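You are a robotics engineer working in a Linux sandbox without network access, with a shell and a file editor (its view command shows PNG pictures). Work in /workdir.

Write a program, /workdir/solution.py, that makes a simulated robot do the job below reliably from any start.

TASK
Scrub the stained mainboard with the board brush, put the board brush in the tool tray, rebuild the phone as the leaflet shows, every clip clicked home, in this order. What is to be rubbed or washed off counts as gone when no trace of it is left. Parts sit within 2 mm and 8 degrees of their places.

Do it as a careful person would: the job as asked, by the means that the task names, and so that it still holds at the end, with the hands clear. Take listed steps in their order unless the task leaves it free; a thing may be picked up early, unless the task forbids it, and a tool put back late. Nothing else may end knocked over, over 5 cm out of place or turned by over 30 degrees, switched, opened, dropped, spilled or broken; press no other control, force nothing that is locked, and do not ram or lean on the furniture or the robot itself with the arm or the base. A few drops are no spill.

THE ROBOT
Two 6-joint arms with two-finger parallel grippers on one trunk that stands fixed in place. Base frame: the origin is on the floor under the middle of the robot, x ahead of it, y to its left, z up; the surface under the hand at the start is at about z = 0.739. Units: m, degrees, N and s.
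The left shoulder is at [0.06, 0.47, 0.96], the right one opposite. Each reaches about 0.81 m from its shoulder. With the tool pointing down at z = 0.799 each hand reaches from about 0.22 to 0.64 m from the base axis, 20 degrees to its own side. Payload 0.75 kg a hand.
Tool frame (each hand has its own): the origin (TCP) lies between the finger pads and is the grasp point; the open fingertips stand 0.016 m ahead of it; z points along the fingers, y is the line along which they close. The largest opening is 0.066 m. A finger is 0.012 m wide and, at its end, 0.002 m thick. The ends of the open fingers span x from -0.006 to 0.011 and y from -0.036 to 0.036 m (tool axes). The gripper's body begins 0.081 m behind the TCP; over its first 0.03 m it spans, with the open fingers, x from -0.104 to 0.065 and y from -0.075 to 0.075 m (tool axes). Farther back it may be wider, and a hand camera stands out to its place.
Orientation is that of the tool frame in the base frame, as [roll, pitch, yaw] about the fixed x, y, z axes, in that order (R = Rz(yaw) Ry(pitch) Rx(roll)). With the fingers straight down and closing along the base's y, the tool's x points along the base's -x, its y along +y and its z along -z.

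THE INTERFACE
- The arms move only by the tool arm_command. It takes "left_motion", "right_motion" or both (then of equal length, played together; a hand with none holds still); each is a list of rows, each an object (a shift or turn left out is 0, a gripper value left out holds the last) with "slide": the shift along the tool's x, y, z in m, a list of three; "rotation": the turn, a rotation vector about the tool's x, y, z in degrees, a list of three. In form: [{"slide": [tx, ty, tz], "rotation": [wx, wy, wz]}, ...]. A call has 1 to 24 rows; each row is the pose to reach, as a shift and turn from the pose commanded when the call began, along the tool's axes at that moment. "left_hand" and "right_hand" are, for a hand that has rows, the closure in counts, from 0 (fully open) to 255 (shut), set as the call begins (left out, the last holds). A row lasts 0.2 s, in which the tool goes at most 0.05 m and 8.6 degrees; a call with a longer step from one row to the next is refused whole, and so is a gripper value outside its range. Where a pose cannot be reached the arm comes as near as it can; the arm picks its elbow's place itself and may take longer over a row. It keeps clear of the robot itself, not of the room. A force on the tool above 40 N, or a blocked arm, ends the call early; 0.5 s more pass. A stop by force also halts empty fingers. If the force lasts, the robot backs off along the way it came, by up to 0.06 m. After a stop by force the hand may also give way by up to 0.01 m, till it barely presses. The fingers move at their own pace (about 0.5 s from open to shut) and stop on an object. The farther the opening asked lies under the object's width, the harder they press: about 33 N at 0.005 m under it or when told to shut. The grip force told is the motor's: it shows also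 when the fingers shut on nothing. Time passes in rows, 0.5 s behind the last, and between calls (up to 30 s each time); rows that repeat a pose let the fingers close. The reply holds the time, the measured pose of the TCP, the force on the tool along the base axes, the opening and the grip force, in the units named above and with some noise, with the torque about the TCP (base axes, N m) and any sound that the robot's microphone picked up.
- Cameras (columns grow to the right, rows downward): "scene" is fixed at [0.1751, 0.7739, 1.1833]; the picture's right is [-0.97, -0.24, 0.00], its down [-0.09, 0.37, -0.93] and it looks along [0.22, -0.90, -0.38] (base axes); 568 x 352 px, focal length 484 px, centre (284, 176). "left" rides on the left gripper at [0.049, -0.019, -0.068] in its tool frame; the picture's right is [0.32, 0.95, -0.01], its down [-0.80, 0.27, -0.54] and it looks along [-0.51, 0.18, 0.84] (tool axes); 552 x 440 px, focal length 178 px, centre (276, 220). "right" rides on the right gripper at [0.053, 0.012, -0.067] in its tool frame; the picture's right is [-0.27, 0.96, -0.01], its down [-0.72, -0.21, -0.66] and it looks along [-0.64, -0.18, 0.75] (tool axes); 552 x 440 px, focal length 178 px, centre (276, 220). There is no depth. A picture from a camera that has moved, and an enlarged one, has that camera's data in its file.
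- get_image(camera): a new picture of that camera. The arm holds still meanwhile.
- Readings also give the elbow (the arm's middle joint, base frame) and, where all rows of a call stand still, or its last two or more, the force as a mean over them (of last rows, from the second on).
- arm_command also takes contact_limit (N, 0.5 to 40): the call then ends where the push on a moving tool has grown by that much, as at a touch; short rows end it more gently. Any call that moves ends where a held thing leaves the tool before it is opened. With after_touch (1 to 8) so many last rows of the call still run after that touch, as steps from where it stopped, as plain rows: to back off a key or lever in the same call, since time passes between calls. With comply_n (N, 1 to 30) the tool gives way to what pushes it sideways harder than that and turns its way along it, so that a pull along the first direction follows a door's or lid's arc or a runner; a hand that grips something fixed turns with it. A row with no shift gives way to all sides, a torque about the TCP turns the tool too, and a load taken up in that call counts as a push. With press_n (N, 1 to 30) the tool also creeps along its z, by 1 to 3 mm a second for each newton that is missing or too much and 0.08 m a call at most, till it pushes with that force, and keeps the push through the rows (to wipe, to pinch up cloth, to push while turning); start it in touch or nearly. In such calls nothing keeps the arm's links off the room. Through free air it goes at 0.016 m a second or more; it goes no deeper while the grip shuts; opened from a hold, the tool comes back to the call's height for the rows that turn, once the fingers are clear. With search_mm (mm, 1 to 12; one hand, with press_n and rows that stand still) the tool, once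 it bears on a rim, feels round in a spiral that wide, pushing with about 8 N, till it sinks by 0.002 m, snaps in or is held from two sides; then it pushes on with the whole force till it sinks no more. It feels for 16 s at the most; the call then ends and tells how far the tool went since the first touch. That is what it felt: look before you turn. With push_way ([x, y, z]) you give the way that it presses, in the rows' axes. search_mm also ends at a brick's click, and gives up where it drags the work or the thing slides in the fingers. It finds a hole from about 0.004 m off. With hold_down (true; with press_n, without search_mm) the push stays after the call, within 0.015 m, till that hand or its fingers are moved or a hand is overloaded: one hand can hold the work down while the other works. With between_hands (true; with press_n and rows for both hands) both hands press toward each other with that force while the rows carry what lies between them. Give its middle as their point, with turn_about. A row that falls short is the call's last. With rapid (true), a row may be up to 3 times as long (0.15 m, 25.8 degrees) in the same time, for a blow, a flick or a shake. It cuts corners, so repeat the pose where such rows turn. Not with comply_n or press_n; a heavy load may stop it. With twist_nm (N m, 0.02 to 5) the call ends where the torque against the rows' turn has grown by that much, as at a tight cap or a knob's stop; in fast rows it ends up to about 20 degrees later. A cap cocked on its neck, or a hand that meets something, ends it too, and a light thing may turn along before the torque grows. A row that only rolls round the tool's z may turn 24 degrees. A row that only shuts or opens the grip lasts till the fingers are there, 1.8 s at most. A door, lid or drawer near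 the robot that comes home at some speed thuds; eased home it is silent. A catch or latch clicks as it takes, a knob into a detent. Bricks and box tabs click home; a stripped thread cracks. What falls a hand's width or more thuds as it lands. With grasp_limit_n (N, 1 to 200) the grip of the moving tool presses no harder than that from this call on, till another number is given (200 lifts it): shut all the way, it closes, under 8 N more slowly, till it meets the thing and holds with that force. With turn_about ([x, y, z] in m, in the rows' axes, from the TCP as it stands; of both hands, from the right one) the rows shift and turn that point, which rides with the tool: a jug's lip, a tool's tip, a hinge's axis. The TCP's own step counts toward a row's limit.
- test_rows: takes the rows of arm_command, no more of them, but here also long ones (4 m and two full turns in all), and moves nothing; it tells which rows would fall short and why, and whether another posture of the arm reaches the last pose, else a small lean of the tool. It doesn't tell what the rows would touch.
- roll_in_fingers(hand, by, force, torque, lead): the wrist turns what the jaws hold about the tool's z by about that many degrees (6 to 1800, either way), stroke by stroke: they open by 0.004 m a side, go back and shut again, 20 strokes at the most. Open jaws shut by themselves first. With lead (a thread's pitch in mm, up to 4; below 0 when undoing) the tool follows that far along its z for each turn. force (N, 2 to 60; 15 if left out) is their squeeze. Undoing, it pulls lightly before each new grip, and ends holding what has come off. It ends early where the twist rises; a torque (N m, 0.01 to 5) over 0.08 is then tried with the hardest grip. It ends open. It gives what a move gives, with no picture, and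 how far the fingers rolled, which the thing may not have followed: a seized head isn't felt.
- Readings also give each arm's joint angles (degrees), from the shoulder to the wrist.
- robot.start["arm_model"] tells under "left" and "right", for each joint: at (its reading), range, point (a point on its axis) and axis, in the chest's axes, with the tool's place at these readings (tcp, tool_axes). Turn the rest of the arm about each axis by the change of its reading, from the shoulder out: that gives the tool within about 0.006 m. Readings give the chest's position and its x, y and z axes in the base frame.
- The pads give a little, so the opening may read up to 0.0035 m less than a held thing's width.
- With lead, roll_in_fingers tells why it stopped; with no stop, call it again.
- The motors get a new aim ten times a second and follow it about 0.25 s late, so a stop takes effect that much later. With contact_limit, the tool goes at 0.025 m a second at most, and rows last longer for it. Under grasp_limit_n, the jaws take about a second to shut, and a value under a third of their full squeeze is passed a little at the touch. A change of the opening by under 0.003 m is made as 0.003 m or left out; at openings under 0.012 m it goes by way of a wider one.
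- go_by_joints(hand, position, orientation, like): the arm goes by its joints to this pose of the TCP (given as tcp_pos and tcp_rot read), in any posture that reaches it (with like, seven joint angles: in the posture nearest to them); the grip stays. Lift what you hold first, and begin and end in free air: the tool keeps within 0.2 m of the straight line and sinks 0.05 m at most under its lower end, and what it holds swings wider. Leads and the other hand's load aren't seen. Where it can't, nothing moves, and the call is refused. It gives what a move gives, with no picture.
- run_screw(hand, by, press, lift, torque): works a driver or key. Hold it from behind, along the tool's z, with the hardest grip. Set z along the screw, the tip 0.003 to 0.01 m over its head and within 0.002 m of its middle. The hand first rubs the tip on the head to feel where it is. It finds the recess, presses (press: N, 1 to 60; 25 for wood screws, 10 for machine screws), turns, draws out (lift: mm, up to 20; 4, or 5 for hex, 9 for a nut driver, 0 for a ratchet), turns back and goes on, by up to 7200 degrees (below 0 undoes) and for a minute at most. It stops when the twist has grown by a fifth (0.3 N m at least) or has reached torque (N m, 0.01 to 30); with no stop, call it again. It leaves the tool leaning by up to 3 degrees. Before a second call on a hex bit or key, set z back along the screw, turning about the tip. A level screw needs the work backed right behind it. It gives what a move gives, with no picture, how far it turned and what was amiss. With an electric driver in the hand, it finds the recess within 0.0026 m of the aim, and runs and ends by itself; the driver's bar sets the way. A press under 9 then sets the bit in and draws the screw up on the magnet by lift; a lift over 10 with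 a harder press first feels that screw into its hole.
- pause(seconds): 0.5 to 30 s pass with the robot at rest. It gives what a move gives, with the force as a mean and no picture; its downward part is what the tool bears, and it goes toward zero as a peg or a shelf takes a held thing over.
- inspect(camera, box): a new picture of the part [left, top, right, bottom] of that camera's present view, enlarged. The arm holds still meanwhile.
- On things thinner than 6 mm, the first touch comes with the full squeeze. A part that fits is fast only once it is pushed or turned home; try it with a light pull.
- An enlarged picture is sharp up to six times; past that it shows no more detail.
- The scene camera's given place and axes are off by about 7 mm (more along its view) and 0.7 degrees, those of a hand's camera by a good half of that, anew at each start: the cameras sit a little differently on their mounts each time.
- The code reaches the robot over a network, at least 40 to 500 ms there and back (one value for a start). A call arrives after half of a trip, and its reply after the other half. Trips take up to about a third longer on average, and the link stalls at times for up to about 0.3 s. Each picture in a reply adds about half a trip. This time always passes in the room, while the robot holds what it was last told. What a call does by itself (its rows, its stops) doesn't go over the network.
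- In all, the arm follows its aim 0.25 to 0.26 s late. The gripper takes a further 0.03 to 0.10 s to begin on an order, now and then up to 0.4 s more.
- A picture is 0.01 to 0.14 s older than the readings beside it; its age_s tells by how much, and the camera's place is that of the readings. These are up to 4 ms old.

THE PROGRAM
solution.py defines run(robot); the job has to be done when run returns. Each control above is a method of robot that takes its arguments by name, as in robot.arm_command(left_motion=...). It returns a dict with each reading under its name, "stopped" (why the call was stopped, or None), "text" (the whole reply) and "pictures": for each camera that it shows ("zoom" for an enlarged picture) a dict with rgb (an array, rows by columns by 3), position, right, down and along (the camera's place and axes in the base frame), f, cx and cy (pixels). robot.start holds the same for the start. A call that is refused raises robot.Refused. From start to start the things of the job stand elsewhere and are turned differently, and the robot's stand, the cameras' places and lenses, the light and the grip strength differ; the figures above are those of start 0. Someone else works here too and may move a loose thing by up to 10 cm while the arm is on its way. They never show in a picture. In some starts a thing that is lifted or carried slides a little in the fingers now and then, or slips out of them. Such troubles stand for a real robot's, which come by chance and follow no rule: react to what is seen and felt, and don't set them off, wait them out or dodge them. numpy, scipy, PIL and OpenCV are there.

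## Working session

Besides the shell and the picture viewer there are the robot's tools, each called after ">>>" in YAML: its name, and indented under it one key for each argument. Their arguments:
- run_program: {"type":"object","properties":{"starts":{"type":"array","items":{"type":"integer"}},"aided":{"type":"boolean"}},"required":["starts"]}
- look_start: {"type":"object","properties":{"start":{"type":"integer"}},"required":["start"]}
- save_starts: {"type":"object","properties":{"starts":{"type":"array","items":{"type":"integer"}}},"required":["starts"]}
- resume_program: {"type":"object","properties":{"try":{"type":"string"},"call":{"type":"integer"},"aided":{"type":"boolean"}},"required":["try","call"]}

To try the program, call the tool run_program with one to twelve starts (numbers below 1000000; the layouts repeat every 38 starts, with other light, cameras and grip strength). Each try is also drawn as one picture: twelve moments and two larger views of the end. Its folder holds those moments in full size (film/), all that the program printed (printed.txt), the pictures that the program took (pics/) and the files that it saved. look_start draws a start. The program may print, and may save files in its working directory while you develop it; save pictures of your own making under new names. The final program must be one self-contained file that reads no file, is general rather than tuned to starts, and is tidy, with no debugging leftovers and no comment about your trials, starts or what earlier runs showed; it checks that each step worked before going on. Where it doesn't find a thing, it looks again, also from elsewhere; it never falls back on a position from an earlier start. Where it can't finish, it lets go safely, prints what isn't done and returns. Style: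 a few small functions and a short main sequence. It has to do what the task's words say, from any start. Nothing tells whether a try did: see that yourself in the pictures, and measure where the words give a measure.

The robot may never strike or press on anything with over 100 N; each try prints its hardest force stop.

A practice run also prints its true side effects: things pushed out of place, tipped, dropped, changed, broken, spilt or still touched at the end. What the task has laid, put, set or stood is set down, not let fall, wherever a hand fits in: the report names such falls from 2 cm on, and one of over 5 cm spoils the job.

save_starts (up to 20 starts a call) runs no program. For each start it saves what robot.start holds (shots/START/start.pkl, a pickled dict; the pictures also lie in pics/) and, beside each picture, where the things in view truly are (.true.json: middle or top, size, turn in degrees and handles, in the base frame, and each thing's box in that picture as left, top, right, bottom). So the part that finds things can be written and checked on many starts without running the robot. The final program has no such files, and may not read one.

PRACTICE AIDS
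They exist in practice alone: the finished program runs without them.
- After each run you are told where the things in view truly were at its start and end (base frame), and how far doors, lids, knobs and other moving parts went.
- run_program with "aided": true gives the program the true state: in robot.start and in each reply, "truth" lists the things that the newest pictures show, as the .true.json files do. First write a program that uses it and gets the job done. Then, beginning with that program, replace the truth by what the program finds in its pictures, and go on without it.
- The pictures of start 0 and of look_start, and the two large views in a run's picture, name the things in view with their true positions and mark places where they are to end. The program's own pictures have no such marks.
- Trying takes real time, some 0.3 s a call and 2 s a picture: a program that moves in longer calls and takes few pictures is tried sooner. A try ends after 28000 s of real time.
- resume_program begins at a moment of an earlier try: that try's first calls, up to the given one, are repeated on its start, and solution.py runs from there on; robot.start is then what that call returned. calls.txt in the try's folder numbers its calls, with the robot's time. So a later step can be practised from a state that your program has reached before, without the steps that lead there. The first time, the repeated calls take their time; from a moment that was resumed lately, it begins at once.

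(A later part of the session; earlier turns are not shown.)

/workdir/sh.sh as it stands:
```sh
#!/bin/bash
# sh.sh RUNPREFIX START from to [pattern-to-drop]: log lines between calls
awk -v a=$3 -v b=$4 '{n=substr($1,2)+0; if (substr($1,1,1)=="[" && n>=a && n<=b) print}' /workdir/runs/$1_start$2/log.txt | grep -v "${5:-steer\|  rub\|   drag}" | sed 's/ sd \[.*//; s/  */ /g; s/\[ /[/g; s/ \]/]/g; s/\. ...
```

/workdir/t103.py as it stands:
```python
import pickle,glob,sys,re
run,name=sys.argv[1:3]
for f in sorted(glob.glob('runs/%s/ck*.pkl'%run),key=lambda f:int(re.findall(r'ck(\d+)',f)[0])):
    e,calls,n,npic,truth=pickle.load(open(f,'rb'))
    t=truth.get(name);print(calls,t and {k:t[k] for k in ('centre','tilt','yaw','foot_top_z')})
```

```bash
cd /workdir && cat src/h_bench.py src/i_job.py
```

```text
# --------------------------------------------------------------- the bench

ROUGHLY = 21     # how far off a scan may place a thing
Finding = namedtuple("Finding", "score pose roll sights")


class Scan:
    """A sharp picture of a square of the table from high above, kept to be searched."""

    def __init__(self, arm, aim, height=290, turn=0):
        aim, self.half = np.r_[aim[:2], arm.belief.table + POST], 0.43 * (height + 85)
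        travel(arm, overlook(arm, aim, height, turn), opening=66)
        self.plane = pose(aim - self.half / 5 * unit(arm.tool[:3, 0] * [1, 1, 0]))
        arm.snap()
        for corner in box(self.half, self.half):
            arm.snap(apply(self.plane, [*corner, 0]), 1.3 * self.half)
        self.view, eye = arm.sight()[0].flattened(inv(arm.eye) @ self.plane, self.half + 35, 0.7)
        self.eye = arm.eye @ eye
        self.spots = self.survey(1.6).spots(8)
        DEBUG.scan(self, arm)

    def survey(self, cell):
        survey = Survey(self.view, inv(self.eye) @ self.plane, self.half + 30 * cell, cell)
        survey.background = TRAY_WHITE
        return survey

    def find(self, thing):
        """Where a thing may lie, as (likeness, pose)."""
        shape, lies = thing.shape, thing.lies(1.6)
        if shape.radius < 12:
            found = [max((Survey(self.view, spot, 16, 0.7, shade).find(shape, yaws, 1, attitude)[0]
                          for attitude, yaws in lies[:2] for shade in (1, 0.6)[:1 + thing.loose]), key=first)
                     for spot in self.spots]
            found += self.survey(1).find(shape, lies[0][1], 2) if thing.loose else []
        else:
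            found = self.survey(np.clip(shape.radius / 30, 1.2, 2)).find(shape, lies[0][1], 2)
        return [(likeness, self.eye @ T) for likeness, T in found]


class Watch:
    """A sight of the table all along the way of a carry, to tell by later where a thing has got to."""

    def __init__(self, item, carry):
        self.item, self.arm, self.origin = item, carry.arm, item.middle
        self.ends = np.array([item.middle, apply(carry.end, TIP)])
        self.ends[:, 2] = carry.arm.belief.table + POST
        self.before = self.look()

    def look(self):
        arm, middle, way = self.arm, self.ends.mean(0), self.ends[1] - self.ends[0]
        travel(arm, overlook(arm, middle, 260, wrap(heading(middle - SHOULDER[arm.side]) + 90 - heading(way), 180)), opening=66)
        arm.snap()
        for point in np.linspace(*self.ends, 1 + round(norm(way) / 150)):
            arm.snap(point, 280)
        return arm.sight()

    def changes(self):
        """Points at which something has come or gone, the thing's old place last."""
        radius, after = self.item.shape.radius, self.look()
        DEBUG.watch(self, after)
        points = changes(self.before, after, pose(self.ends.mean(0)), np.ptp(self.ends, axis=0).max() / 2 + 160, radius)
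        return sorted(points[:4], key=lambda point: norm((point - self.origin)[:2]) < 3 + radius / 2)


def within_reach(point):
    return point[0] > 210 and min(norm((point - shoulder)[:2]) for shoulder in SHOULDER.values()) < 770


def candidates(scans, thing, passed):
    """Points where the scans suggest a thing, the likeliest first, but none near the points passed."""
    points = []
    for _, T in sorted((found for scan in scans for found in scan.find(thing)), key=first, reverse=True):
        if within_reach(T[:3, 3]) and all(norm((T[:3, 3] - point)[:2]) > 12 for point in points + passed):
            points.append(apply(T, thing.shape.face * Z))
    return points


class Bench:
    """The two arms and what they know of the things before them."""

    def __init__(self, robot):
        self.belief = Belief(739)
        self.arms, self.arm = [Arm(robot, self.belief, side) for side in ("left", "right")], None
        self.phone, self.parts = Thing("phone frame", Shape(JIG_TOP + FRAME)), phone_parts()
        self.brush = Item("board brush", 1, HANDLE_GRIPS, 8, 5)
        self.brush.roughness = np.array([1.5, 0.7, 1.5, 8, 1, 0.7])
        self.brush.sides = {roll: Shape(prisms) for roll, prisms in BRUSH_SIDES.items()}
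        self.fitted, self.scans, self.emptied, self.room, self.watch = {}, [], [], None, None
        self.post_yaw = None    # how the square posts under the small parts are turned

    @property
    def clicks(self):
        return sum(arm.clicks for arm in self.arms)

    def use(self, arm):
        """Make this the working arm, and take the other one out of its way."""
        if arm is not self.arm:
            if self.arm:
                self.arm.go(aloft(self.arm, self.arm.tool), in_reach(self.arm, aloft(self.arm, self.arm.tool, 130), 60))
            self.arm = None
            for each in sorted(self.arms, key=lambda a: a is arm):
                each.swing(hand_pose([330, (0.6 if each is arm else 0.85) * SHOULDER[each.side][1], 930], 0))
            self.arm = arm
        return arm

    def arm_for(self, point):
        spans = [norm((point - SHOULDER[arm.side])[:2]) for arm in self.arms]
        return self.use(self.arm if self.arm and spans[self.arms.index(self.arm)] < 640 else self.arms[np.argmin(spans)])

    def turn_to(self, part):
        """From now on, expect the phone to show all that has been fitted but this part."""
        others = [prisms for name, prisms in self.fitted.items() if name != part.name]
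        self.phone.shape = Shape(sum(others, JIG_TOP * part.broad + FRAME))

    def find_phone(self, arm):
        for aim in ((440, -50), (420, -250), (420, 150)):
            for likeness, T in Scan(arm, aim).find(self.phone):
                DEBUG.say("phone?", likeness, as_vector(T))
                self.belief.put(self.phone, raised(T, self.belief.table + JIG - T[2, 3]), [30, 30, 0, .02, .02, 5])
                travel(arm, overlook(arm, T[:3, 3], 160))
                if look(arm, self.phone, least=0.55, within=40, yaws=np.add.outer([0, 180], [-6, -3, 0, 3, 6]).ravel()):
                    return
        raise Trouble("the phone frame is not to be seen")

    def view_fingers(self, arm):
        """Learn where the camera sits from its view of the fingers."""
        good = 0
        for x, share in ((330, 0.32), (380, 0.6), (350, 0.1)):
            travel(arm, overlook(arm, np.r_[x, share * SHOULDER[arm.side][1], self.belief.table], 90))
            for opening in (33.13, 66, 8.02):
                arm.grip(opening)
                arm.fingers.shape = Fingers(opening - 0.1)
                for side in (-1, 1) if opening > 30 else (0,):
                    arm.snap(apply(arm.tool, TIP + [0, side * opening / 2, -5]), 45)
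                good += arm.see(arm.fingers, 0.65) > 0
            if good > 1:
                return
        raise Trouble(f"the {arm.side} camera does not make out the fingers")

    def calibrate(self, arm):
        """Learn the errors of an arm's joints from views of the phone."""
        self.view_fingers(arm)
        good = 0
        for distance, turn, lean in 2 * [(120, 0, 10), (85, 70, 0), (65, -60, 15), (55, 0, 35), (60, 0, -10)]:
            travel(arm, overlook(arm, self.phone.pose[:3, 3], distance if good else 120, turn, lean), opening=66)
            for x in (-45, 45):
                arm.snap(apply(self.phone.pose, x * X), 120)
            good += arm.see(self.phone, 0.55, within=40) > 0
            if good == 5:
                return
        raise Trouble(f"the {arm.side} camera does not make out the phone frame")

    def survey(self, turn=0):
        """Scans of the whole bench."""
        scans = []
        for arm in sorted(self.arms, key=lambda a: a is not self.arm):
            inner, outer = self.phone.pose[1, 3] + ([130, 380] if arm.side == "left" else [-110, -290])
            for aim in ((290, inner), (460, inner), (630, inner), (610, outer), (440, outer), (270, outer)):
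                scans.append(Scan(self.use(arm), aim, turn=turn))
        return scans

    def get_bearings(self):
        for arm in self.arms:
            self.belief.loosen(arm.slot, self.belief.ARM_DOUBT)
        self.find_phone(self.use(self.arms[1]))
        for arm in self.arms[::-1]:
            self.calibrate(self.use(arm))
            arm.work_y = self.phone.pose[1, 3]
            DEBUG.say("cal", self.belief.state[arm.slot], self.belief.table, as_vector(self.phone.pose))
        self.scans = self.survey()
        self.stops(self.brush)

    # finding things

    def surface(self, points):
        """How high over the table the jig, or what is in the phone, comes up under these points."""
        points, shape = apply(inv(self.phone.pose), points), self.phone.shape
        return (JIG + shape.tops[shape.label(points)].clip(0)) * (abs(points[..., :2]) < [97, 55]).all(-1)

    def unlikely(self, hull, doubt):
        """What speaks against a thing at these points: that it would stick in what is under it, or float over that."""
        surface = self.surface(hull)
        gap = np.percentile(hull[:, 2] - self.belief.table - surface, 10)
        return 0.06 * max(0, -gap - doubt, gap - doubt - (2 if surface.all() else JIG))

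    def landing(self, eye, point):
        """Where a small thing that an eye sees in line with a point lies: on the jig, or else down by the trays."""
        high, low = (eye + (point - eye) * (self.belief.table + height - eye[2]) / (point - eye)[2]
                     for height in (JIG + 7, TRAY + 2))
        return high if self.surface(high) else low

    def leads(self, item):
        """Where to look for an item: lists of points, the score that it takes there, and how far off they may be."""
        passed = []
        if item.pose is None:
            passed += candidates(self.scans, item, self.emptied)[:5]
            yield passed, 1.1, ROUGHLY
        else:
            last = np.r_[item.middle[:2], max(item.middle[2], self.belief.table + self.surface(item.middle) + 2)]
            yield [last], 1.1, 20
            if self.watch and self.watch.item is item:
                self.use(self.watch.arm)
                item.traces += [self.landing(self.arm.eye[:3, 3], point) for point in self.watch.changes()]
                self.watch = None
            yield item.traces, 0.8, 5 + item.shape.radius / 3
            for turn in (0, 70):
                yield candidates([Scan(self.arm_for(last), last, 240, turn)], item, [])[:3], 1.1, ROUGHLY
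            yield [last], 0.75, 20
        item.loose = True
        for turn in (25, -25):
            scans = self.survey(turn)
            best = candidates(scans, item, [])[:2]
            points = best + candidates(scans, item, passed + best)[:6]
            passed = passed + points
            yield points, 1.05, ROUGHLY

    def sights(self, item, point, height, turn=0):
        """Two sights of a point, from either side."""
        arm, sights = self.arm_for(point), []
        for side in (-17, 17):
            travel(arm, viewpoint(arm, overlook(arm, point, height, turn), point, side), opening=66)
            arm.snap(point, 2 * item.shape.radius + 65)
            if item.small and self.surface(point) and height < 100:
                look(arm, self.phone, within=4)
            sights.append(arm.sight())
        return sights

    def make_out(self, item, sights, point, within):
        """The best fit of an item near a point, on whichever side it may lie."""
        doubt, findings = norm(sights[0][1][:3, 3] - point) / 45, []
        for roll in item.sides if item.loose else [0]:
            item.shape = item.sides[roll]
            findings.append(Finding(*recognise(item, sights, point, within, lambda hull: self.unlikely(hull, doubt)), roll, sights))
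        return max(findings, key=first)

    def inspect(self, item, point, within):
        """Look closely for an item near a point: first from high up if that is a rough one, and all round if in doubt."""
        height = 45 + item.shape.radius
        if within == ROUGHLY:
            found = self.make_out(item, self.sights(item, point, 280), point, within)
            DEBUG.inspected(self, item, point, 280, found)
            if found.score < 0.8:
                return found._replace(score=0)
            point = apply(found.pose, item.shape.face * Z)
        found = self.make_out(item, self.sights(item, point, height), point, within)
        DEBUG.inspected(self, item, point, height, found)
        if item.shape.radius < SHORT and 0.6 < found.score < 1.3 + 0.15 * (tilt(found.pose) > 20):
            found = self.make_out(item, found.sights + self.sights(item, point, height, 100), point, within)
            DEBUG.inspected(self, item, point, height, found)
            doubtful = item.small and within > 12 and found.score > (0.7 if tilt(found.pose) < 20 else 0.85)
            rivals = [part for part in self.parts if doubtful and part.small and part is not item]
            if any(self.make_out(rival, found.sights, found.pose[:3, 3], 3).score > found.score for rival in rivals):
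                DEBUG.say("RIVAL")
                return found._replace(score=0)
        return found._replace(score=found.score - self.suspicion(item, found.pose))

    def suspicion(self, item, T):
        """What speaks against an item at a pose: fruitless grasps there, or other parts that it may be mistaken for."""
        letdowns = sum(norm(T[:2, 3] - place) < 5 for place in item.sightings)
        twin = any(norm((T - part.pose)[:3, 3]) < 4 for part in self.parts if part is not item and part.small and part.laid)
        decoy = tilt(T) > 150 and T[2, 3] - item.shape.face > self.belief.table + POST - 4     # an underside is plain
        return 0.1 * min(letdowns, 2) + 0.5 * (twin and item.small) + 0.35 * decoy

    def search(self, item):
        """The first convincing finding of an item, or else the best of all."""
        findings = []
        for points, least, within in self.leads(item):
            findings.append(Finding(0, None, 0, []))
            for point in points:
                if findings[-1].score < least + 0.2 and within_reach(point):
                    findings[-1] = max(findings[-1], self.inspect(item, point, within), key=first)
            if findings[-1].score > least:
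                return findings[-1]
        return max(findings, key=first)

    def locate(self, item):
        """Find an item and measure how it lies."""
        score, T, item.roll, sights = self.search(item)
        if score < 0.7:
            raise Hopeless(f"the {item.name} is nowhere to be seen")
        item.shape = item.sides[item.roll]
        slope = min(np.ptp(apply(T, item.shape.corners())[:, 2]) - 1, T[2, 3] - self.belief.table)
        flat = tilt(T) < 20 and slope < item.shape.radius / 20
        self.belief.put(item, level(T) if flat else T, [2.5, 2.5, 2.5, *[0.35 if flat else 3] * 2, 2])
        item.clutter = Clutter(item, sights)
        self.emptied.append(item.middle)

    def find_tool_tray(self):
        """The pose of the floor of the long green tray, and its length and width."""
        for shift in ((-170, -170), (-170, -270), (-170, -50), (-70, -170), (-170, 150), (0, -300)):
            aim = np.maximum(self.phone.pose[:3, 3] + [*shift, 0], [280, -np.inf, 0])
            scan = Scan(self.arm_for(aim), aim, 330, heading(aim - SHOULDER[self.arm.side]))
            red, green, blue = cv2.split(np.log(scan.survey(1).image))
            for least in (0.04, 0.09, 0.14, 0.2):
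                mask = cv2.morphologyEx(np.uint8(green > np.maximum(red, blue) + least), cv2.MORPH_OPEN, np.ones((3, 3)))
                for contour in cv2.findContours(mask, cv2.RETR_EXTERNAL, cv2.CHAIN_APPROX_SIMPLE)[0]:
                    centre, size, yaw = cv2.minAreaRect(contour)
                    if 195 < max(size) < 280 and 50 < min(size) < 85 and cv2.contourArea(contour) > 0.9 * np.prod(size):
                        centre = apply(scan.plane, [*np.subtract(centre, len(mask) / 2), TRAY - POST])
                        DEBUG.say("tray", centre, np.round(size), round(yaw), least)
                        return pose(centre, (yaw + 90 * (size[1] > size[0])) * Z), np.array([max(size), min(size)])
        raise Hopeless("the tool tray is nowhere to be seen")

    def stops(self, item):
        """Level poses of an item on bare table, which is told by the colour around the jig."""
        if not self.arm.load:
            aim = self.phone.pose[:3, 3] * [0.75, 0.4, 0]
            scan = Scan(self.arm, aim, 330, heading(aim - SHOULDER[self.arm.side]))
            survey = scan.survey(3)
            hue = np.log(cv2.GaussianBlur(survey.image, (0, 0), 0.7)) @ [[1, 0, 0], [-1, 1, 0.25], [0, -1, 0]]
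            self.grid = np.diag([1 / 3, 1 / 3, 1, 1]) @ pose(np.full(3, 1.5 * len(hue))) @ inv(scan.plane)
            rim = self.cells(apply(self.phone.pose, np.c_[disc(2) * [135, 95], np.zeros(32)]), hue)
            bare = norm(hue - np.median(hue[rim][survey.shown[rim]], 0), axis=2) < 0.13
            bare = np.uint8(bare & survey.shown & ((features(survey.image)[..., 2:] ** 2).sum(2) < 0.3))
            if item.pose is not None and apply(item.pose, item.shape.corners())[:, 2].max() < self.belief.table + 3:
                own = apply(item.pose, item.shape.corners() + 11 * np.sign(item.shape.corners()))
                cv2.fillPoly(bare, [np.int32(apply(self.grid, own)[:, :2])], 1)
            self.room = 3 * np.subtract(*(cv2.distanceTransform(mask, cv2.DIST_L2, 3) for mask in (bare, 1 - bare)))
            DEBUG.room(survey.image, self.room)
        random, corners = np.random.default_rng(len(self.emptied)), item.shape.corners()
        spots = random.uniform([230, -260, self.belief.table], [self.phone.pose[0, 3] + 30, 260, self.belief.table], (4000, 3))
        spots = spots[np.argsort(-self.room[self.cells(spots, self.room)].clip(0, 30), kind="stable")[:400]]
        places = np.array([pose(spot, yaw * Z) for spot in spots for yaw in np.arange(random.uniform(0, 15), 360 / item.fold, 15)])
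        outline = np.concatenate([np.linspace(corners, np.roll(corners, k, 0), 10) for k in (1, 2)]).reshape(-1, 3)
        room = self.room[self.cells(spread(places, outline), self.room)].min(1)
        return random.permutation(places[room >= min(14, np.sort(room)[-60 - 60 * item.stops_made:][0])])[:240]

    def cells(self, points, image):
        cells = apply(self.grid, points).astype(int).clip(0, len(image) - 1)
        return cells[..., 1], cells[..., 0]


# ----------------------------------------------------------------- the job

TRIES = 20
MISHAPS = Trouble, ValueError, IndexError, cv2.error     # the last three come of pictures that show too little


def take(bench, item, goals):
    """Get an item that has been located into a hand that can bring it to one of the goals. Gives that carry."""
    for _ in range(10):
        item.sightings.append(item.pose[:2, 3])
        item.on_jig = bool(bench.surface(item.middle))
        carry, direct = plan_leg(bench, item, goals)
        if carry.arm is None:
            raise Trouble(f"no arm can carry the {item.name} to its place")
        DEBUG.say("plan", item.name, carry.arm.side, "direct" if direct else "STOP", np.round(hand_angles(carry.start)),
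                  np.round(hand_angles(carry.end)), carry.width, "cost %.1f" % carry.cost)
        bench.use(carry.arm)
        bench.watch = Watch(item, carry)
        if pick(item, carry, bench.phone) and direct:
            check_load(carry.arm)
            return carry
        if direct:
            raise Trouble(f"the {item.name} sits askew in the fingers")
        set_down(carry.arm, carry.end, bench.belief.table)
        bench.locate(item)
    raise Trouble(f"the {item.name} does not come to lie the right way")


def recover(bench):
    """After a step that failed: get the working hand empty and into free air."""
    arm = bench.arm
    if arm is None:
        return
    item = arm.load
    if item and arm.opening > 2 and "left the tool" not in str(arm.reply["stopped"]):
        item.laid = False
        arm.rise(8)
        arm.swing(in_reach(arm, aloft(arm, arm.tool), 30))
        ends = bench.stops(item) @ inv(level(item.place)) @ arm.tool
        cost = effort(bench, ends)[bench.arms.index(arm)]
        for k in np.argsort(cost)[:np.isfinite(cost).sum()]:
            if route(arm, arm.tool, aloft(arm, ends[k])):
                return set_down(arm, ends[k], bench.belief.table)
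    if item:
        arm.load = None
        bench.belief.put(item, raised(item.place, bench.belief.table + TRAY - item.foot), np.full(6, 10))
    arm.grip(min(66, arm.opening + 6))
    arm.rise(max(10, bench.belief.table + 60 - arm.tip[2]), pace=8)
    arm.swing(in_reach(arm, raised(arm.tool, 10), 30))


def persist(bench, step, *arguments):
    """Try a step till it works."""
    for attempt in range(TRIES):
        try:
            if attempt:
                recover(bench)
            return step(bench, *arguments)
        except MISHAPS as trouble:
            DEBUG.trouble(trouble)
            if attempt == TRIES - 1:
                raise


def take_brush(bench, brush, spot):
    """Get the brush into a hand that can bring its bristles to the pose spot. One that lies on its back is tipped over."""
    bench.locate(brush)
    roll = brush.roll
    brush.grips, brush.waist = [SCRUBBING_GRIPS[roll]], 8 if roll else 11
    if roll in BRISTLES:
        carry = take(bench, brush, [spot @ inv(BRISTLES[roll])])
        if brush.roll == roll:
            return carry
    else:
        carry = take(bench, brush, raised(bench.stops(brush), 10) @ spin(48 * X))
        set_down(carry.arm, carry.end, bench.belief.table)
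    raise Trouble(f"the {brush.name} has rolled over")


def stains(arm, board, T):
    """Look at the board past the brush from two sides. Gives, for each view, its points that are browner than it."""
    points, grid = [], np.dstack(np.meshgrid(*2 * [np.arange(-33, 33, 0.5)]))
    labels = np.array([board.shape.label(grid + shift) for shift in disc(2)[::4]])
    for side in (-30, 30):
        arm.belief.loosen(board.slot, [1.5, 1.5, .5, .1, .1, 1])
        travel(arm, viewpoint(arm, T, apply(board.pose, BOARD_MIDDLE), side))
        if not look(arm, board, within=8, hiding=[arm.load]):
            continue
        image, shown = top_view(arm.view, board.seen @ pose(2.5 * Z), 33, 0.5)
        bare, metal = (shown & np.isin(labels, kinds).all(0) for kinds in ([1], [2, 3]))
        if bare.sum() > 3000 and metal.any():
            redness = image[bare, 0] / image[bare, 2]
            teal = np.median(image[bare][redness < np.percentile(redness, 33)], 0)
            brown = bare * (image @ unit(np.cross(teal, np.median(image[metal], 0)))) / norm(teal)
            points.append(grid[percentile_filter(brown, 35, 7) > 0.02])
    DEBUG.say("stains", [len(p) for p in points])
    if not points:
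        raise Trouble(f"the {board.name} is not where it was")
    return points


def scrub(bench, board):
    """Brush the board till no stain shows and then once more, and lay the brush back."""
    if board.clean:
        return
    bench.locate(board)
    if bench.post_yaw is None:
        bench.post_yaw = heading(board.pose[:, 0])
    middle = apply(board.pose, BOARD_MIDDLE)
    yaw = heading(min((middle - shoulder for shoulder in SHOULDER.values()), key=norm))
    carry = take_brush(bench, bench.brush, pose(middle, yaw * Z))
    for _ in range(6):
        views = stains(carry.arm, board, carry.end)
        left = np.concatenate(views)
        board.clean = board.rubbed and len(views) == 2 and not len(left)
        spot = np.r_[np.mean([*left, BOARD_MIDDLE[:2]], 0), BOARD_MIDDLE[2]]
        rub(carry.arm, pose(apply(board.pose, spot), yaw * Z))
        board.rubbed = True
        if not len(left):
            set_down(carry.arm, carry.start, bench.belief.table)
            return
    raise Trouble(f"the stain does not come off the {board.name}")


def stow(bench, brush):
    """Put the brush in the tool tray."""
    brush.grips, brush.waist = HANDLE_GRIPS, 8
    tray, _ = bench.find_tool_tray()
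    bench.locate(brush)
    carry = take(bench, brush, [tray @ pose(y * Y, yaw * Z) for y in (-5, 0, 5) for yaw in (0, 180)])
    set_down(carry.arm, carry.end, tray[2, 3])
    tray, size = bench.find_tool_tray()
    bench.locate(brush)
    corners = apply(inv(tray) @ brush.pose, brush.shape.corners())
    if (abs(corners[:, :2]) > size / 2).any() or corners[:, 2].mean() > 10:
        raise Trouble(f"the {brush.name} does not lie in the tool tray")


def lay_finger_on(bench, part):
    """Touch a part in the phone. Gives how much higher it feels than it will be when it is home."""
    arm, T, opening = plan_touch(bench, part)
    aim = tied(T, bench.phone)
    examine(bench.use(arm), bench.phone, T, [part], spare=2)
    height = touch(arm, aim(), opening)
    DEBUG.say("touch", arm.side, arm.tip - apply(aim(), TIP), "height %.2f" % height)
    return height


def settle(bench, part):
    """Slide a part that lies about its seat into it and press it, till it looks right and has clicked or lies low."""
    radius, pressed, slips = part.shape.radius, False, 0
    for attempt in range(9):
        clicked = part.clip and bench.clicks > part.clicks_before
        if clicked and not part.thin:
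            return
        error = misfit(bench.arm, bench.phone, part)
        if error is None or slips == 2:
            part.laid = clicked
            raise Trouble(f"the {part.name} is not at its seat")
        askew = part.askew(error)
        if clicked and askew < 1.5 + 0.1 * attempt:
            return
        if askew > 3 + radius / 8:
            break
        height = lay_finger_on(bench, part)
        arm, home = bench.arm, not part.clip and max(askew, height / (0.45 + radius / 100)) < 1 + attempt / 12
        if height < -1.5:
            home, slips = False, slips + 1
        elif not home and (askew > 1 or pressed and (norm(error[:2]) > 0.5 or not part.clip)):
            way = part.pose[:3, :2] @ (np.radians([error[4], -error[3]]) * radius / 2 - error[:2])
            arm.drag(unit(way * [1, 1, 0]) * (norm(error[:2]) + (0 if part.thin and part.clip else 0.7)), -error[5])
            pressed = False
        elif not home:
            press(arm, 30 if part.clip else 20 if part.small else 10)
            pressed = True
        arm.rise(12, pace=5)
        if home:
            return
    part.stuck = not (part.clip and bench.clicks > part.clicks_before)
    raise Trouble(f"the {part.name} does not go home")


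def install(bench, part):
    """Put a part in the phone. One that lies about its seat already is only taken out if it is stuck there."""
    phone = bench.phone
    bench.turn_to(part)
    if part.clicks_before is None:
        part.clicks_before = bench.clicks
    if not part.laid:
        bench.locate(part)
    if part.stuck or not part.laid:
        part.stuck = False
        carry = take(bench, part, [phone.pose @ T for T in part.ways_in])
        lay_in(carry.arm, phone, part.ways_in[carry.goal])
    settle(bench, part)
    part.loose = False
    bench.fitted[part.name] = moved(part.shape.prisms, part.nearest_seat(inv(phone.pose) @ part.pose))


def check_seat(bench, part):
    """Put back a part that no clip holds, if it has been shaken out of its seat."""
    bench.turn_to(part)
    for _ in range(2 * (part.name in bench.fitted)):
        error = misfit(bench.arm, bench.phone, part)
        if error is None or part.askew(error) < 1.5:
            return
    bench.fitted.pop(part.name, None)
    install(bench, part)


def steps(bench):
    """The job, as what each step is called, its function and what that is about."""
    board = next(part for part in bench.parts if "mainboard" in part.name)
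    fitting = [(f"fitting the {part.name}", install, part) for part in bench.parts]
    checks = [(f"checking the {part.name}", check_seat, part) for part in bench.parts if part.small and not part.clip]
    cover = [part.broad for part in bench.parts].index(True)
    return [("looking over the bench", Bench.get_bearings), (f"scrubbing the {board.name}", scrub, board),
            (f"putting away the {bench.brush.name}", stow, bench.brush), *fitting[:cover], *checks, *fitting[cover:]]


def run(robot):
    bench = Bench(robot)
    to_do = steps(bench)
    try:
        while to_do:
            persist(bench, *to_do[0][1:])
            to_do.pop(0)
        print("The job is done.")
    except (Hopeless, *MISHAPS) as mishap:
        print(f"Giving up, as {mishap}. Not done: {', '.join(step[0] for step in to_do)}.")
    with suppress(*MISHAPS):
        persist(bench, recover)
        bench.use(None)
```

```bash
cd /workdir && cat src/d_parts.py src/e_arm.py
```

```text
# A place to pinch a thing: its middle, direction and width, what speaks against it, how deep the fingers may go,
# and how far the hand banks, which lengthens its reach.
Grip = namedtuple("Grip", "x y yaw width against depth bank", defaults=(0, np.inf, 0))
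SKEW = 6    # what speaks against a grip that is not square to the thing, and may turn it as it shuts


class Item(Thing):
    """A thing to be carried.

    waist: at what height it is pinched; depth: how far under that the fingertips reach;
    sides: shapes of their own for a thing that looks quite different once it has rolled over.
    """
    landmark = False

    def __init__(self, name, fold, grips, waist, depth):
        super().__init__(name, Shape(PRISMS[name]), fold)
        self.grips, self.waist, self.depth = grips, waist, depth
        self.small, self.thin = self.shape.radius < 12, self.shape.face < 2.5
        self.chunky = self.small and not self.thin
        self.sides, self.roll = {0: self.shape}, 0
        self.clutter, self.on_jig, self.stops_made, self.last_view = None, False, 0, None
        # since it was last lifted: the grasps tried, the places it was taken to be in, and those where something changed
        self.misses, self.sightings, self.traces = [], [], []
        self.loose = name in ("wide camera", "main camera")


class Part(Item):
    """A part of the phone, with its place in the frame.

    It may be let go a little tipped where no arm gets there otherwise.
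    button: the point of it that is pressed; span: how far apart the fingertips stand there, along its x and y.
    """

    def __init__(self, name, seat, *description, button, span=(0, 0), clip=True):
        super().__init__(name, *description)
        self.seats = [pose(seat, 360 * k / self.fold * Z) for k in range(self.fold)]
        self.ways_in = self.seats + [T @ spin(5 * axis) for T in self.seats for axis in (X, -X, Y, -Y) if self.fold < 24]
        self.button, self.span, self.clip = button, span, clip
        self.broad = bool(self.shape.radius > 60)     # it hides the whole frame
        self.laid, self.stuck, self.clicks_before = False, False, None
        self.rubbed, self.clean = False, False

    def nearest_seat(self, T):
        return max(self.seats, key=lambda seat: seat[:, 0] @ T[:, 0])

    def askew(self, error):
        """A motion out of its seat, as a multiple of what it may seem to be off when it is home."""
        return max(norm(error[:2]) / 1.15, norm(error[3:5]) / (2 + 60 / self.shape.radius), abs(error[5]) / 4)


def across(length, width):
    skew = [Grip(0, 0, yaw, abs(spin(yaw * Z)[:2, 1]) @ [length, width], SKEW) for yaw in range(0, 180, 15) if yaw % 90]
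    return [Grip(0, 0, 0, width), Grip(0, 0, 90, length)] + skew


def around(diameter):
    return [Grip(0, 0, yaw, diameter) for yaw in range(0, 180, 15)]


SCRUBBING_GRIPS = {0: Grip(75, 0, 0, 10.2), 90: Grip(54, -4.5, 0, 6), -90: Grip(54, 4.5, 0, 6), 180: Grip(0, 0, 0, 13)}
HANDLE_GRIPS = [Grip(x, 0, 0, 12, abs(x + 15) / 60) for x in (-15, 10, -55, 45)]
BATTERY_GRIPS = ([Grip(x, 0, 0, 55.2, (x / 20) ** 2) for x in (0, -14, 14, -28, 28)]
                 + [Grip(0, 0, 0, 55.2, SKEW + abs(bank) / 3, bank=bank) for bank in (-8, -5, 5, 8)])


def phone_parts():
    """The parts in the order of the leaflet."""
    return [
        Part("selfie camera", (-67, 6.5, FLOOR), 4, across(7.85, 7.85), 1.9, 1.4, button=4.2 * Z),
        Part("coin motor", (-67, -24, FLOOR), 24, around(9.8), 2.3, 2.8, button=3.1 * Z, clip=False),
        Part("earpiece", (-67, -8, FLOOR), 2, across(7.4, 13.8), 2.3, 1.4, button=3 * Z, clip=False),
        Part("wide camera", (-48, 22, FLOOR), 4, across(10.75, 10.75), 3.2, 1.9, button=5.8 * Z),
        Part("main camera", (-63.5, 22, FLOOR), 4, across(12.7, 12.7), 3.2, 1.9, button=5.9 * Z),
        Part("stained mainboard", (-29.65, 0, FLOOR), 1, [Grip(-12.85, -7, 90, 33), Grip(-20, -9.45, 0, 45.5, 4)],
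             1.5, 3, button=(-13, -4, 2.75), span=(18, 16), clip=False),
        Part("loudspeaker", (62.7, 18.4, FLOOR), 2, across(20, 26.6), 2.8, 1.5, button=3.8 * Z, span=(10, 12)),
        Part("charging board", (62.8, -14.3, FLOOR), 1, across(19.85, 34.85), 1.3, 1.1,
             button=(0, -2, 2.3), span=(10, 9), clip=False),
        Part("flat battery", (13.25, 4.1, FLOOR), 1, BATTERY_GRIPS, 3, 1.6, button=4.4 * Z, span=(40, 40), clip=False),
        Part("link ribbon", (25.8, -28.3, FLOOR + 2.8), 2, [Grip(0, 0, 0, 6)], 0.9, 1.4, button=1.8 * Z),
        Part("board shield", (-42.3, 0, FLOOR + 3.8), 1, [Grip(0, -5, 90, 32.4), Grip(-7, -8.45, 0, 42.8, 5.9)], 0.5, 2.4,
             button=(0.5, -2, 0.6), span=(16, 16)),
        Part("fingerprint sensor", (-36, 0, FLOOR + 4.7), 24, around(11.6), 1.1, 2.9, button=1.6 * Z),
        Part("back cover", (0, 0, 8.3), 1, [Grip(-56.5, -9.6, 0, 48.8), Grip(-58.9, 0, 90, 32.3, 2.5, 0.9)], 1.1, 3.2,
             button=2 * Z, span=(30, 30)),
        Part("camera bezel", (-55.6, 21.9, 10.4), 2, [Grip(0, 0, 0, 19, 1, 1), Grip(0, 0, 90, 33.9)], 1.1, 2.4,
             button=1.2 * Z, span=(30.4, 15.4))]


# -------------------------------------------------------------------- arms

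PATIENCE = 7200     # after so many seconds the job is given up


class Trouble(Exception):
    """A step did not work."""


class Hopeless(Exception):
    """There is no point in trying again."""


def rows_between(A, B, shift, turn):
    """In how many steps of at most this shift and turn the pose A gets to B."""
    move = as_vector(inv(A) @ B)
    return int(max(norm(move[:3]) / shift, norm(move[3:]) / turn)) + 1


def hand_pose(tip, yaw, lean=0, bank=0):
    """The tool pose with the fingertips there, pointing down, leaning toward the heading yaw and banked about it."""
    return pose(tip, yaw * Z) @ spin(bank * X) @ spin((180 - lean) * Y) @ pose(-TIP)


def fingertips(opening, width=TIP_WIDTH):
    """The corners of the fingers' ends, in the tool's axes."""
    return TIP + np.c_[box(width, opening), np.full(4, -0.2)]


def lowest(T, opening=0):
    """How far down the fingertips reach at a tool pose."""
    return apply(T, fingertips(opening))[:, 2].min()


class Arm:
    """One arm, commanded joint by joint so that its sag and friction can be allowed for."""
    # Command minus angle, in the middle of the friction, for the levers of the upper arm, the forearm and the hand.
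    SAG = -np.array([[0, 0, 0], [.96, .64, .13], [0, .45, .08], [0, 0, 0], [0, 0, .35], [0, 0, 0]])
    FRICTION = np.array([.33, .66, .42, .14, .12, .27])     # half the dead band; the shoulder's per degree of sag
    SCATTER = np.array([.06, .12, .18, .14, .2, .12])       # of where a joint comes to rest
    CREEP = np.array([.015, .01, .01, .2, .2, .15])         # the step at which the friction builds up
    STIFFNESS = np.radians([76, 210, 225, 36, 78, 18]) * 1000     # N mm per degree
    LIFT_LIMIT = 69.9

    def __init__(self, robot, belief, side):
        self.robot, self.belief, self.side = robot, belief, side
        self.slot, self.load, self.clicks, self.q = belief.reserve(len(belief.ARM_DOUBT)), None, 0, 0
        self.work_y = -50       # the middle of the work; there may be a wall far to its right, and higher things to its left
        self.read(robot.start)
        picture = robot.start["pictures"][side]
        self.focal, self.middle = picture["f"], np.array([picture["cx"], picture["cy"]])
        self.given_mount, self.mount_readings = inv(forward(side, self.q)) @ camera_pose(picture), []
        self.command, self.trim, self.friction = self.q, np.zeros(6), self.FRICTION
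        self.steady = False     # whether the command lets the heavy joints rest; else they may creep on
        self.trim_doubt, self.friction_doubt = (0.5 * self.SCATTER) ** 2, (0.12 * self.FRICTION) ** 2
        self.fingers = Thing("fingers", None)
        belief.put(self.fingers, np.eye(4), np.zeros(6), self)

    def call(self, control, **arguments):
        try:
            reply = getattr(self.robot, control)(**arguments)
        except self.robot.Refused as refusal:
            raise Trouble(f"{control} was refused: {refusal}") from None
        heard = "".join(line for line in reply["text"].splitlines() if line.startswith("heard"))
        self.clicks += heard.count("snap") - heard.count("pop")
        return reply

    # what is known about it

    def read(self, reply):
        def value(name):
            return np.array(reply[f"{self.side}_{name}"], float)
        before, self.q = self.q, np.delete(value("joint angles"), 2)
        self.travel = min(1, norm((self.q - before) * [1, 1, .5, 1, .5, .3]) / 30)
        self.belief.loosen(self.slot, np.sqrt(self.travel) * self.belief.ARM_DRIFT)
        self.poses = [pose(value("tcp_pos") * 1000,
                           Rotation.from_euler("xyz", value("tcp_rot"), degrees=True).as_rotvec(degrees=True))]
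        self.angles, self.force, self.opening = self.q, value("contact_force"), 1000 * value("opening")
        self.reply, self.view = reply, View()
        self.fuse()

    def fuse(self):
        """The joint angles that agree best with all readings taken at this posture."""
        back = inv(forward(self.side, self.angles))
        weight = np.sqrt(len(self.poses)) / np.array([.12, .12, .12, .05, .05, .05])
        miss = np.mean([as_vector(back @ T) for T in self.poses], 0)
        A = np.r_[jacobian(self.side, self.angles) * weight[:, None], np.eye(6) / 0.04]
        self.q = self.angles + np.linalg.lstsq(A, np.r_[miss * weight, np.zeros(6)], rcond=None)[0]

    @staticmethod
    def levers(q):
        return np.sin(np.radians([q[1] + 11, q[1] + q[2], q[1] + q[2] + q[4]]))

    def bending(self, q):
        """How each offset and bend of the error model shows in the joints."""
        return np.c_[np.eye(6), np.eye(6)[:, [1, 2, 4]] * (self.levers(q) - [.85, .95, 0])]

    def sensitivity(self):
        J = jacobian(self.side, self.q + self.offsets(self.q))
        return np.c_[J @ self.bending(self.q), np.r_[self.tool[:3, :3].T, np.zeros((3, 3))]]

    def offsets(self, q):
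        return self.bending(q) @ self.belief.state[self.slot[:9]]

    def pose_at(self, q):
        return pose(self.belief.state[self.slot[9:12]]) @ forward(self.side, q + self.offsets(q))

    def joints_for(self, T):
        q = inverse(self.side, pose(-self.belief.state[self.slot[9:12]]) @ T)
        return q - self.offsets(q - self.offsets(q))

    @property
    def tool(self):
        return self.pose_at(self.q)

    @property
    def tip(self):
        return apply(self.tool, TIP)

    @property
    def lowest(self):
        return lowest(self.tool, self.opening)

    @property
    def mount(self):
        return self.given_mount @ nudge(self.belief.state[self.slot[12:]])

    @property
    def eye(self):
        return self.tool @ self.mount

    # its camera

    def snap(self, point=None, size=0):
        """Add a picture to the view from this posture: whole, or enlarged to a patch of that size at the point."""
        if self.reply["time_s"] > PATIENCE:
            raise Hopeless("the job takes too long")
        while self.travel > 0.01:
            self.read(self.call("pause", seconds=0.5))
        if point is None:
            picture = self.call("get_image", camera=self.side)["pictures"][self.side]
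        else:
            seen = apply(inv(self.eye), point)
            scale = self.focal / max(seen[2], 10)
            half = self.middle * np.clip(size * scale / (2 * self.middle[1]), 1 / 6, 1)
            centre = np.clip(seen[:2] * scale + self.middle, half, 2 * self.middle - half)
            box = [float(v) for v in np.r_[centre - half, centre + half]]
            picture = self.call("inspect", camera=self.side, box=box)["pictures"]["zoom"]
        told = camera_pose(picture) @ inv(self.given_mount)
        self.mount_readings.append(as_vector(inv(told) @ self.poses[0]))
        self.poses.append(told @ nudge(np.mean(self.mount_readings, 0)))
        self.fuse()
        self.view.add(picture)
        DEBUG.picture(self, picture)

    def sight(self, hiding=()):
        """The view from this posture, but for what the fingers and these things hide, and its eye."""
        bodies = [apply(self.tool, blade) for blade in Fingers(self.opening).blades(60)]
        bodies += [apply(thing.place, thing.shape.hull + np.sign(thing.shape.hull) * [2.5, 2.5, 0]) for thing in hiding]
        self.view.screen_off([apply(inv(self.eye), body) for body in bodies])
        return self.view, self.eye

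    def hints(self, thing, within, yaws=(-6, -3, 0, 3, 6)):
        """Poses before the camera that a search for a thing finds within so many mm of its place."""
        (T, _, S), shape = self.belief.expect(self, thing), thing.shape
        ray = inv(T)[:3, 3]
        doubt = np.sqrt(ray @ S[:3, :3] @ ray) / (ray @ ray)
        planes = [pose(k * doubt * T[:3, 3]) @ T @ pose(shape.face * Z)
                  for k in ((-1.6, -0.8, 0, 0.8, 1.6) if doubt * shape.radius > 1.5 * shape.step else (0,))]
        return [None] + [Survey.near(self.view, plane, shape, within).find(shape, yaws)[0][1] for plane in planes]

    def see(self, thing, least=0.35, within=0, hiding=(), **options):
        """Match a thing in the pictures taken at this posture. Gives the share of its edges found, or 0."""
        if thing is not self.fingers:
            self.sight(hiding)
        return self.belief.observe(self, self.view, thing, least, self.hints(thing, within, **options) if within else [None])

    # its motion

    def dead_band(self, q):
        """What the friction's measure is multiplied by: the shoulder's grows with its load."""
        return np.array([1, -self.SAG[1] @ self.levers(q), 1, 1, 1, 1])

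    def lead(self, q, ways=0, force=np.zeros(3)):
        """The command that brings the joints, moving these ways, to these angles with the fingertips exerting a force."""
        force = force @ forward(self.side, q)[:3, :3]
        give = np.degrees(jacobian(self.side, q).T) @ np.r_[force, np.radians(np.cross(TIP, force))] / self.STIFFNESS
        return q + self.SAG @ self.levers(q) + self.trim + ways * self.friction * self.dead_band(q) + give

    def swing(self, T):
        """Go through free air by the joints. This also sets the command to a known pose."""
        q = self.lead(self.joints_for(T))
        aim = forward(self.side, q)
        angles = Rotation.from_matrix(aim[:3, :3]).as_euler("xyz", degrees=True)
        self.read(self.call("go_by_joints", hand=self.side, position=list(aim[:3, 3] / 1000), orientation=list(angles),
                            like=list(np.insert(q, 2, 0))))
        self.command, self.steady = q, False

    def send(self, commands, opening=None, **options):
        """Play rows of joint commands."""
        if opening is not None:
            options[f"{self.side}_hand"] = int(round(255 * np.clip(1 - opening / 66, 0, 1)))
        rows, self.steady = [self.command], self.steady and np.array_equal(commands[-1], self.command)
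        for q in np.minimum(commands, [360, self.LIFT_LIMIT, 360, 360, 360, 360]):
            n = rows_between(forward(self.side, rows[-1]), forward(self.side, q), 46, 8)
            rows += list(np.linspace(rows[-1], q, n + 1)[1:])
        for k in range(1, len(rows), 24):
            chunk, back = rows[k:k + 24], inv(forward(self.side, self.command))
            moves = [as_vector(back @ forward(self.side, q)) for q in chunk]
            options[f"{self.side}_motion"] = [{"slide": list(m[:3] / 1000), "rotation": list(m[3:])} for m in moves]
            self.read(self.call("arm_command", **options))
            self.command = self.q if self.reply["stopped"] else chunk[-1]
            DEBUG.move(self)
            if self.reply["stopped"] and (self.load or "left the tool" not in self.reply["stopped"]):
                raise Trouble(self.reply["stopped"])
            if self.load and self.opening < 2:
                raise Trouble(f"the {self.load.name} left the tool")
            if self.reply["stopped"]:
                return self.send(rows[k:])
            if "out of reach" in self.reply["text"]:
                self.swing(pose([2, 0, 2]) @ self.tool)

    def bearing(self, q, force):
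        """The command under which the joints stay at these angles while the fingertips bear down with a force."""
        return self.lead(q, np.sign(force) * np.eye(6)[1], -force * Z)

    def grip(self, opening, rows=3, force=0, **options):
        self.send([self.command if self.steady and not force else self.bearing(self.q, force)] * rows, opening, **options)

    def go(self, *goals, pace=30, force=0, **options):
        """Move the tool in straight lines through these poses, easing out of the first and into the last."""
        poses = [self.tool]
        for start, goal in zip([self.tool, *goals], goals):
            n = rows_between(start, goal, pace, 6.5)
            poses += [between(start, goal, step / n) for step in range(1, n + 1)]
        poses[1:1] = [between(*poses[:2], 0.3)]
        poses[-1:-1] = [between(*poses[-2:], 0.65)]
        path = [self.joints_for(T) for T in poses[1:]]
        ways = np.tanh(np.diff([self.q, *path], axis=0) / self.CREEP)
        self.send([self.lead(q, way, -force * Z) for q, way in zip(path, ways)], **options)

    def rise(self, height, pace=6):
        self.go(raised(self.tool, height), pace=pace)

    def adjust(self, step):
        """Make one small step of the joints, and learn their trim and friction from the miss."""
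        before, way = self.q, np.tanh(step / self.CREEP)
        command = self.lead(before + step, way)
        if abs(command - self.command)[:3].max() < 0.15 and not step[1]:
            # The motors ignore a command that barely changes, so vary the shoulder's within its dead band.
            command[1] += np.copysign(0.2, command[1] - self.command[1])
        self.send([command])
        self.steady = not step[:3].any()
        stuck = (abs(self.q - before) < 0.04) * [1, 1, 1, 0, 0, 1]
        miss, way = (before + step - self.q + 0.1 * way * stuck).clip(-.5, .5), way * self.dead_band(before)
        gain = (step != 0) / (self.trim_doubt + way ** 2 * self.friction_doubt + self.SCATTER ** 2)
        self.trim = (self.trim + gain * self.trim_doubt * miss).clip(-2.5 * self.SCATTER, 2.5 * self.SCATTER)
        self.friction = (self.friction + gain * self.friction_doubt * way * miss).clip(*np.outer([.5, 1.6], self.FRICTION))
        self.trim_doubt = self.trim_doubt * (1 - gain * self.trim_doubt) + (0.02 * self.FRICTION) ** 2
        self.friction_doubt = self.friction_doubt * (1 - gain * way ** 2 * self.friction_doubt) + (0.02 * self.FRICTION) ** 2

    def linearise(self, goal, points):
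        """How the joints shift these points of the tool and turn the tool, and what of that is missing to a goal."""
        T = self.tool
        J = np.kron(np.eye(2), T[:3, :3]) @ jacobian(self.side, self.q + self.offsets(self.q))
        levers = np.radians(np.dot(points, T[:3, :3].T))
        return (np.vstack([J[:3] + np.cross(J[3:].T, lever).T for lever in levers] + [J[3:]]),
                np.r_[(apply(goal, points) - apply(T, points)).ravel(), as_vector(goal @ inv(T))[3:]])

    def steer(self, goal, points, across, upright, tries, turn=2.5):
        """Adjust the joints till these points of the tool are within so many mm of where the goal has them."""
        scale = np.r_[np.tile([across, across, upright], len(points)), turn, turn, 2.5]
        self.trim_doubt = np.maximum(self.trim_doubt, (0.3 * self.SCATTER) ** 2)
        if rows_between(self.tool, goal, 15, 6) > 1:
            self.go(raised(self.tool, 12), raised(goal, 12), raised(goal, 4), pace=6)
        for attempt in range(tries + 1):
            A, miss = self.linearise(goal, points)
            DEBUG.steer(self, attempt, miss, len(points))
            near = abs(miss / scale).max() < 1 + attempt / tries
            if near and self.steady or attempt == tries:
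                DEBUG.steered(self)
                return near
            if attempt == 3 and abs(miss[:-3]).max() > 3.5 + upright:      # the robot may have cut a command short
                self.swing(raised(self.tool, 3))
            else:
                self.adjust(self.best_step(A / scale[:, None], miss / scale, near or attempt == tries - 1))

    @staticmethod
    def best_step(A, miss, wrist_only):
        """The step that removes the miss with the fewest of the three heavy joints, which stay put when unused."""
        for heavy in ((0, 0, 0), (0, 1, 0), (0, 0, 1), (1, 0, 0), (0, 1, 1), (1, 1, 0), (1, 1, 1)):
            used = A * [*heavy, 1, 1, 1]
            step = np.linalg.solve(used.T @ used + 0.3 * np.eye(6), used.T @ miss)
            if wrist_only or abs(A @ step - miss).max() < 0.85 - 0.15 * sum(heavy):
                break
        return step

    def push(self, force, T):
        """Bear down with this force on what holds the tool up at the pose T."""
        command = self.bearing(self.joints_for(T), force)
        self.send([(self.command + command) / 2, command])

    def drag(self, shift, turn, force=4):
        """Bear down lightly, and pull harder and harder till the fingertips have shifted and turned so far."""
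        tips = fingertips(self.opening, 0)[1:3]
        goal = pose(self.tip + shift, turn * Z) @ pose(-self.tip) @ self.tool
        way = unit(self.linearise(goal, tips)[1][:6])
        weight = np.r_[np.ones(6), 0.15, 0.15, 0.15]
        for pull in np.arange(0.5, 6, 0.6):
            A, miss = self.linearise(goal, tips)
            if miss[:6] @ way < 0.4:
                break
            A = A * weight[:, None] * [1, 0, 1, 1, 1, 1]     # the shoulder has too much friction for this
            step = np.linalg.solve(A.T @ A + 0.01 * np.eye(6), A.T @ (miss * [1, 1, 0, 1, 1, 0, 0, 0, 0.15]))
            self.send([self.lead(self.q + step, np.tanh(step / 0.2), pull * unit(shift) - force * Z)])
            DEBUG.say("   drag", apply(goal, TIP) - self.tip, self.force)
```

```bash
cd /workdir && W=130 ./sh.sh 051 484 1090 1460 "fit \|steer" | head -90
```

```text
[1090] FEEL wide 0.39 lean -30 left [1.9 -0.7 6.]
[1098] before [-0.21 0.2 0.08 -0.36 -0.51 0.12] low 1.07 [1.9 -1.6 -1.2]
[1099] SHUT wide 10.1 of 10.8
[1101] rose 19.8
[1103] load 0.68 0.93
[1117] load 0.90 0.93
[1120] TEXT ['heard: snap']
[1144] load 0.61 0.84
[1144] TROUBLE the wide has swung round in the fingers
[1158] INSPECT 148 wide h54 score 1.55 like 2 [299.5 139.5 5.2] off 1 tilt 9 yaw -95 true [303 143.] 4 85.0
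[1165] plan wide left direct [-95 -30 0.] [-198 -30 -0.] 10.75 cost 4.2
[1185] FEEL wide 0.83 lean -31 left [-2.7 4.2 15.3]
[1190] before [-0.34 -0.43 -0.29 0.14 0.79 0.1] low 2.25 [-0.2 -1.3 -0.4]
[1191] SHUT wide 10.1 of 10.8
[1193] rose 20.7
[1195] load 0.54 0.86
[1195] TROUBLE the wide has swung round in the fingers
[1199] TEXT ['stopped in row 6 (left hand): the held thing left the tool; the commanded pose is now the measured one']
[1199] TROUBLE stopped in row 6 (left hand): the held thing left the tool; the commanded pose is now the measured one
[1208] INSPECT 155 wide h54 score 1.57 like 2 [307.1 35.1 2.7] off 4 tilt 2 yaw 7 true [310 38.] 0 -173.0
[1215] plan wide left direct [-173 35 0.] [-18 35 0.] 10.75 cost 4.8
[1237] FEEL wide 1.44 lean 35 left [-1 1.4 12.7]
[1244] before [-0.09 -0.49 -0.49 -0.73 0.81 -0.12] low 1.66 [-1.8 1.1 0.9]
[1245] SHUT wide 10.1 of 10.8
[1247] rose 20.0
[1249] load 0.27 0.45
[1250] TEXT ['stopped in row 4 (left hand): the held thing left the tool; the commanded pose is now the measured one']
[1250] TROUBLE stopped in row 4 (left hand): the held thing left the tool; the commanded pose is now the measured one
[1259] INSPECT 162 wide h54 score 1.58 like 2 [303.9 36.8 2.6] off 7 tilt 3 yaw 8 true [307 39.] 0 -172.0
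[1266] plan wide left direct [-172 35 0.] [-18 35 0.] 10.75 cost 4.9
[1289] FEEL wide -0.29 lean 35 left [1.9 -2.9 10.6]
[1299] before [-0.53 -0.21 0.39 -0.71 0.11 -0.09] low 1.22 [6.4 -7.1 -2.3]
[1300] SHUT wide 15.1 of 10.8
[1300] TROUBLE the fingers missed the wide
[1309] INSPECT 167 wide h54 score 1.56 like 2 [303 39.1 2.5] off 1 tilt 2 yaw 8 true [306 42.] 0 -172.0
[1316] plan wide left direct [8 -35 0.] [-198 -35 -0.] 10.75 cost 5.0
[1336] FEEL wide 2.39 lean -35 left [-3.7 5.9 12.2]
[1344] before [0.08 -0.05 -0.45 -0.09 0.28 0.06] low 1.81 [3.3 -3.4 -1.5]
[1345] SHUT wide 10.1 of 10.8
[1347] TEXT ['stopped in row 6 (left hand): the held thing left the tool; the commanded pose is now the measured one']
[1347] TROUBLE stopped in row 6 (left hand): the held thing left the tool; the commanded pose is now the measured one
[1356] INSPECT 173 wide h54 score 1.56 like 2 [302.6 40.3 2.8] off 0 tilt 3 yaw 8 true [306 43.] 0 -172.0
[1363] plan wide left direct [8 30 0.] [-18 30 0.] 10.75 cost 5.7
[1382] FEEL wide -0.33 lean 30 left [-2.6 6.3 13.]
[1394] before [-0.1 -0.86 0.5 -0.32 -0.66 -0.04] low 0.93 [-0.3 0.8 -1.4]
[1395] SHUT wide 15.1 of 10.8
[1395] TROUBLE the fingers missed the wide
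[1404] INSPECT 178 wide h54 score 1.56 like 2 [301.8 42.6 2.8] off 1 tilt 2 yaw 8 true [305 45.] 0 -173.0
[1411] plan wide left STOP [-82 10 0.] [-65 10 0.] 10.75 cost 6.9
[1429] FEEL wide 5.61 lean 10 left [2.5 -0.7 12.]
[1452] before [0.32 0.33 -4.6 0.47 1.94 0.32] low 5.97 [-1.6 2.7 1.9]
[1453] SHUT wide 0.0 of 10.8
[1453] TROUBLE the fingers missed the wide
```

```bash
cd /workdir && timeout 60 python3 t103.py 051_start484 "wide camera" | tail -40;  timeout 60 python3 t103.py 051_start484 "phone frame" | tail -12
```

```text
170 {'centre': [0.346, 0.244, 0.746], 'tilt': 0, 'yaw': 122.0, 'foot_top_z': [0.743, 0.749]}
345 {'centre': [0.346, 0.244, 0.746], 'tilt': 0, 'yaw': 122.0, 'foot_top_z': [0.743, 0.749]}
409 {'centre': [0.346, 0.244, 0.746], 'tilt': 0, 'yaw': 122.0, 'foot_top_z': [0.743, 0.749]}
535 {'centre': [0.346, 0.244, 0.746], 'tilt': 0, 'yaw': 122.0, 'foot_top_z': [0.743, 0.749]}
732 {'centre': [0.348, 0.311, 0.746], 'tilt': 0, 'yaw': 118.0, 'foot_top_z': [0.743, 0.749]}
920 {'centre': [0.348, 0.311, 0.746], 'tilt': 0, 'yaw': 118.0, 'foot_top_z': [0.743, 0.749]}
2025 {'centre': [0.327, 0.008, 0.749], 'tilt': 0, 'yaw': 167.0, 'foot_top_z': [0.746, 0.752]}
170 {'centre': [0.508, -0.037, 0.767], 'tilt': 0, 'yaw': -108.0, 'foot_top_z': [0.763, 0.772]}
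345 {'centre': [0.508, -0.037, 0.767], 'tilt': 0, 'yaw': -108.0, 'foot_top_z': [0.763, 0.772]}
409 {'centre': [0.508, -0.037, 0.767], 'tilt': 0, 'yaw': -108.0, 'foot_top_z': [0.763, 0.772]}
535 {'centre': [0.508, -0.037, 0.767], 'tilt': 0, 'yaw': -108.0, 'foot_top_z': [0.763, 0.772]}
732 {'centre': [0.508, -0.037, 0.767], 'tilt': 0, 'yaw': -108.0, 'foot_top_z': [0.763, 0.772]}
920 {'centre': [0.508, -0.037, 0.767], 'tilt': 0, 'yaw': -108.0, 'foot_top_z': [0.763, 0.772]}
2025 {'centre': [0.358, 0.05, 0.747], 'tilt': 0, 'yaw': 76.0, 'foot_top_z': [0.743, 0.752]}
```

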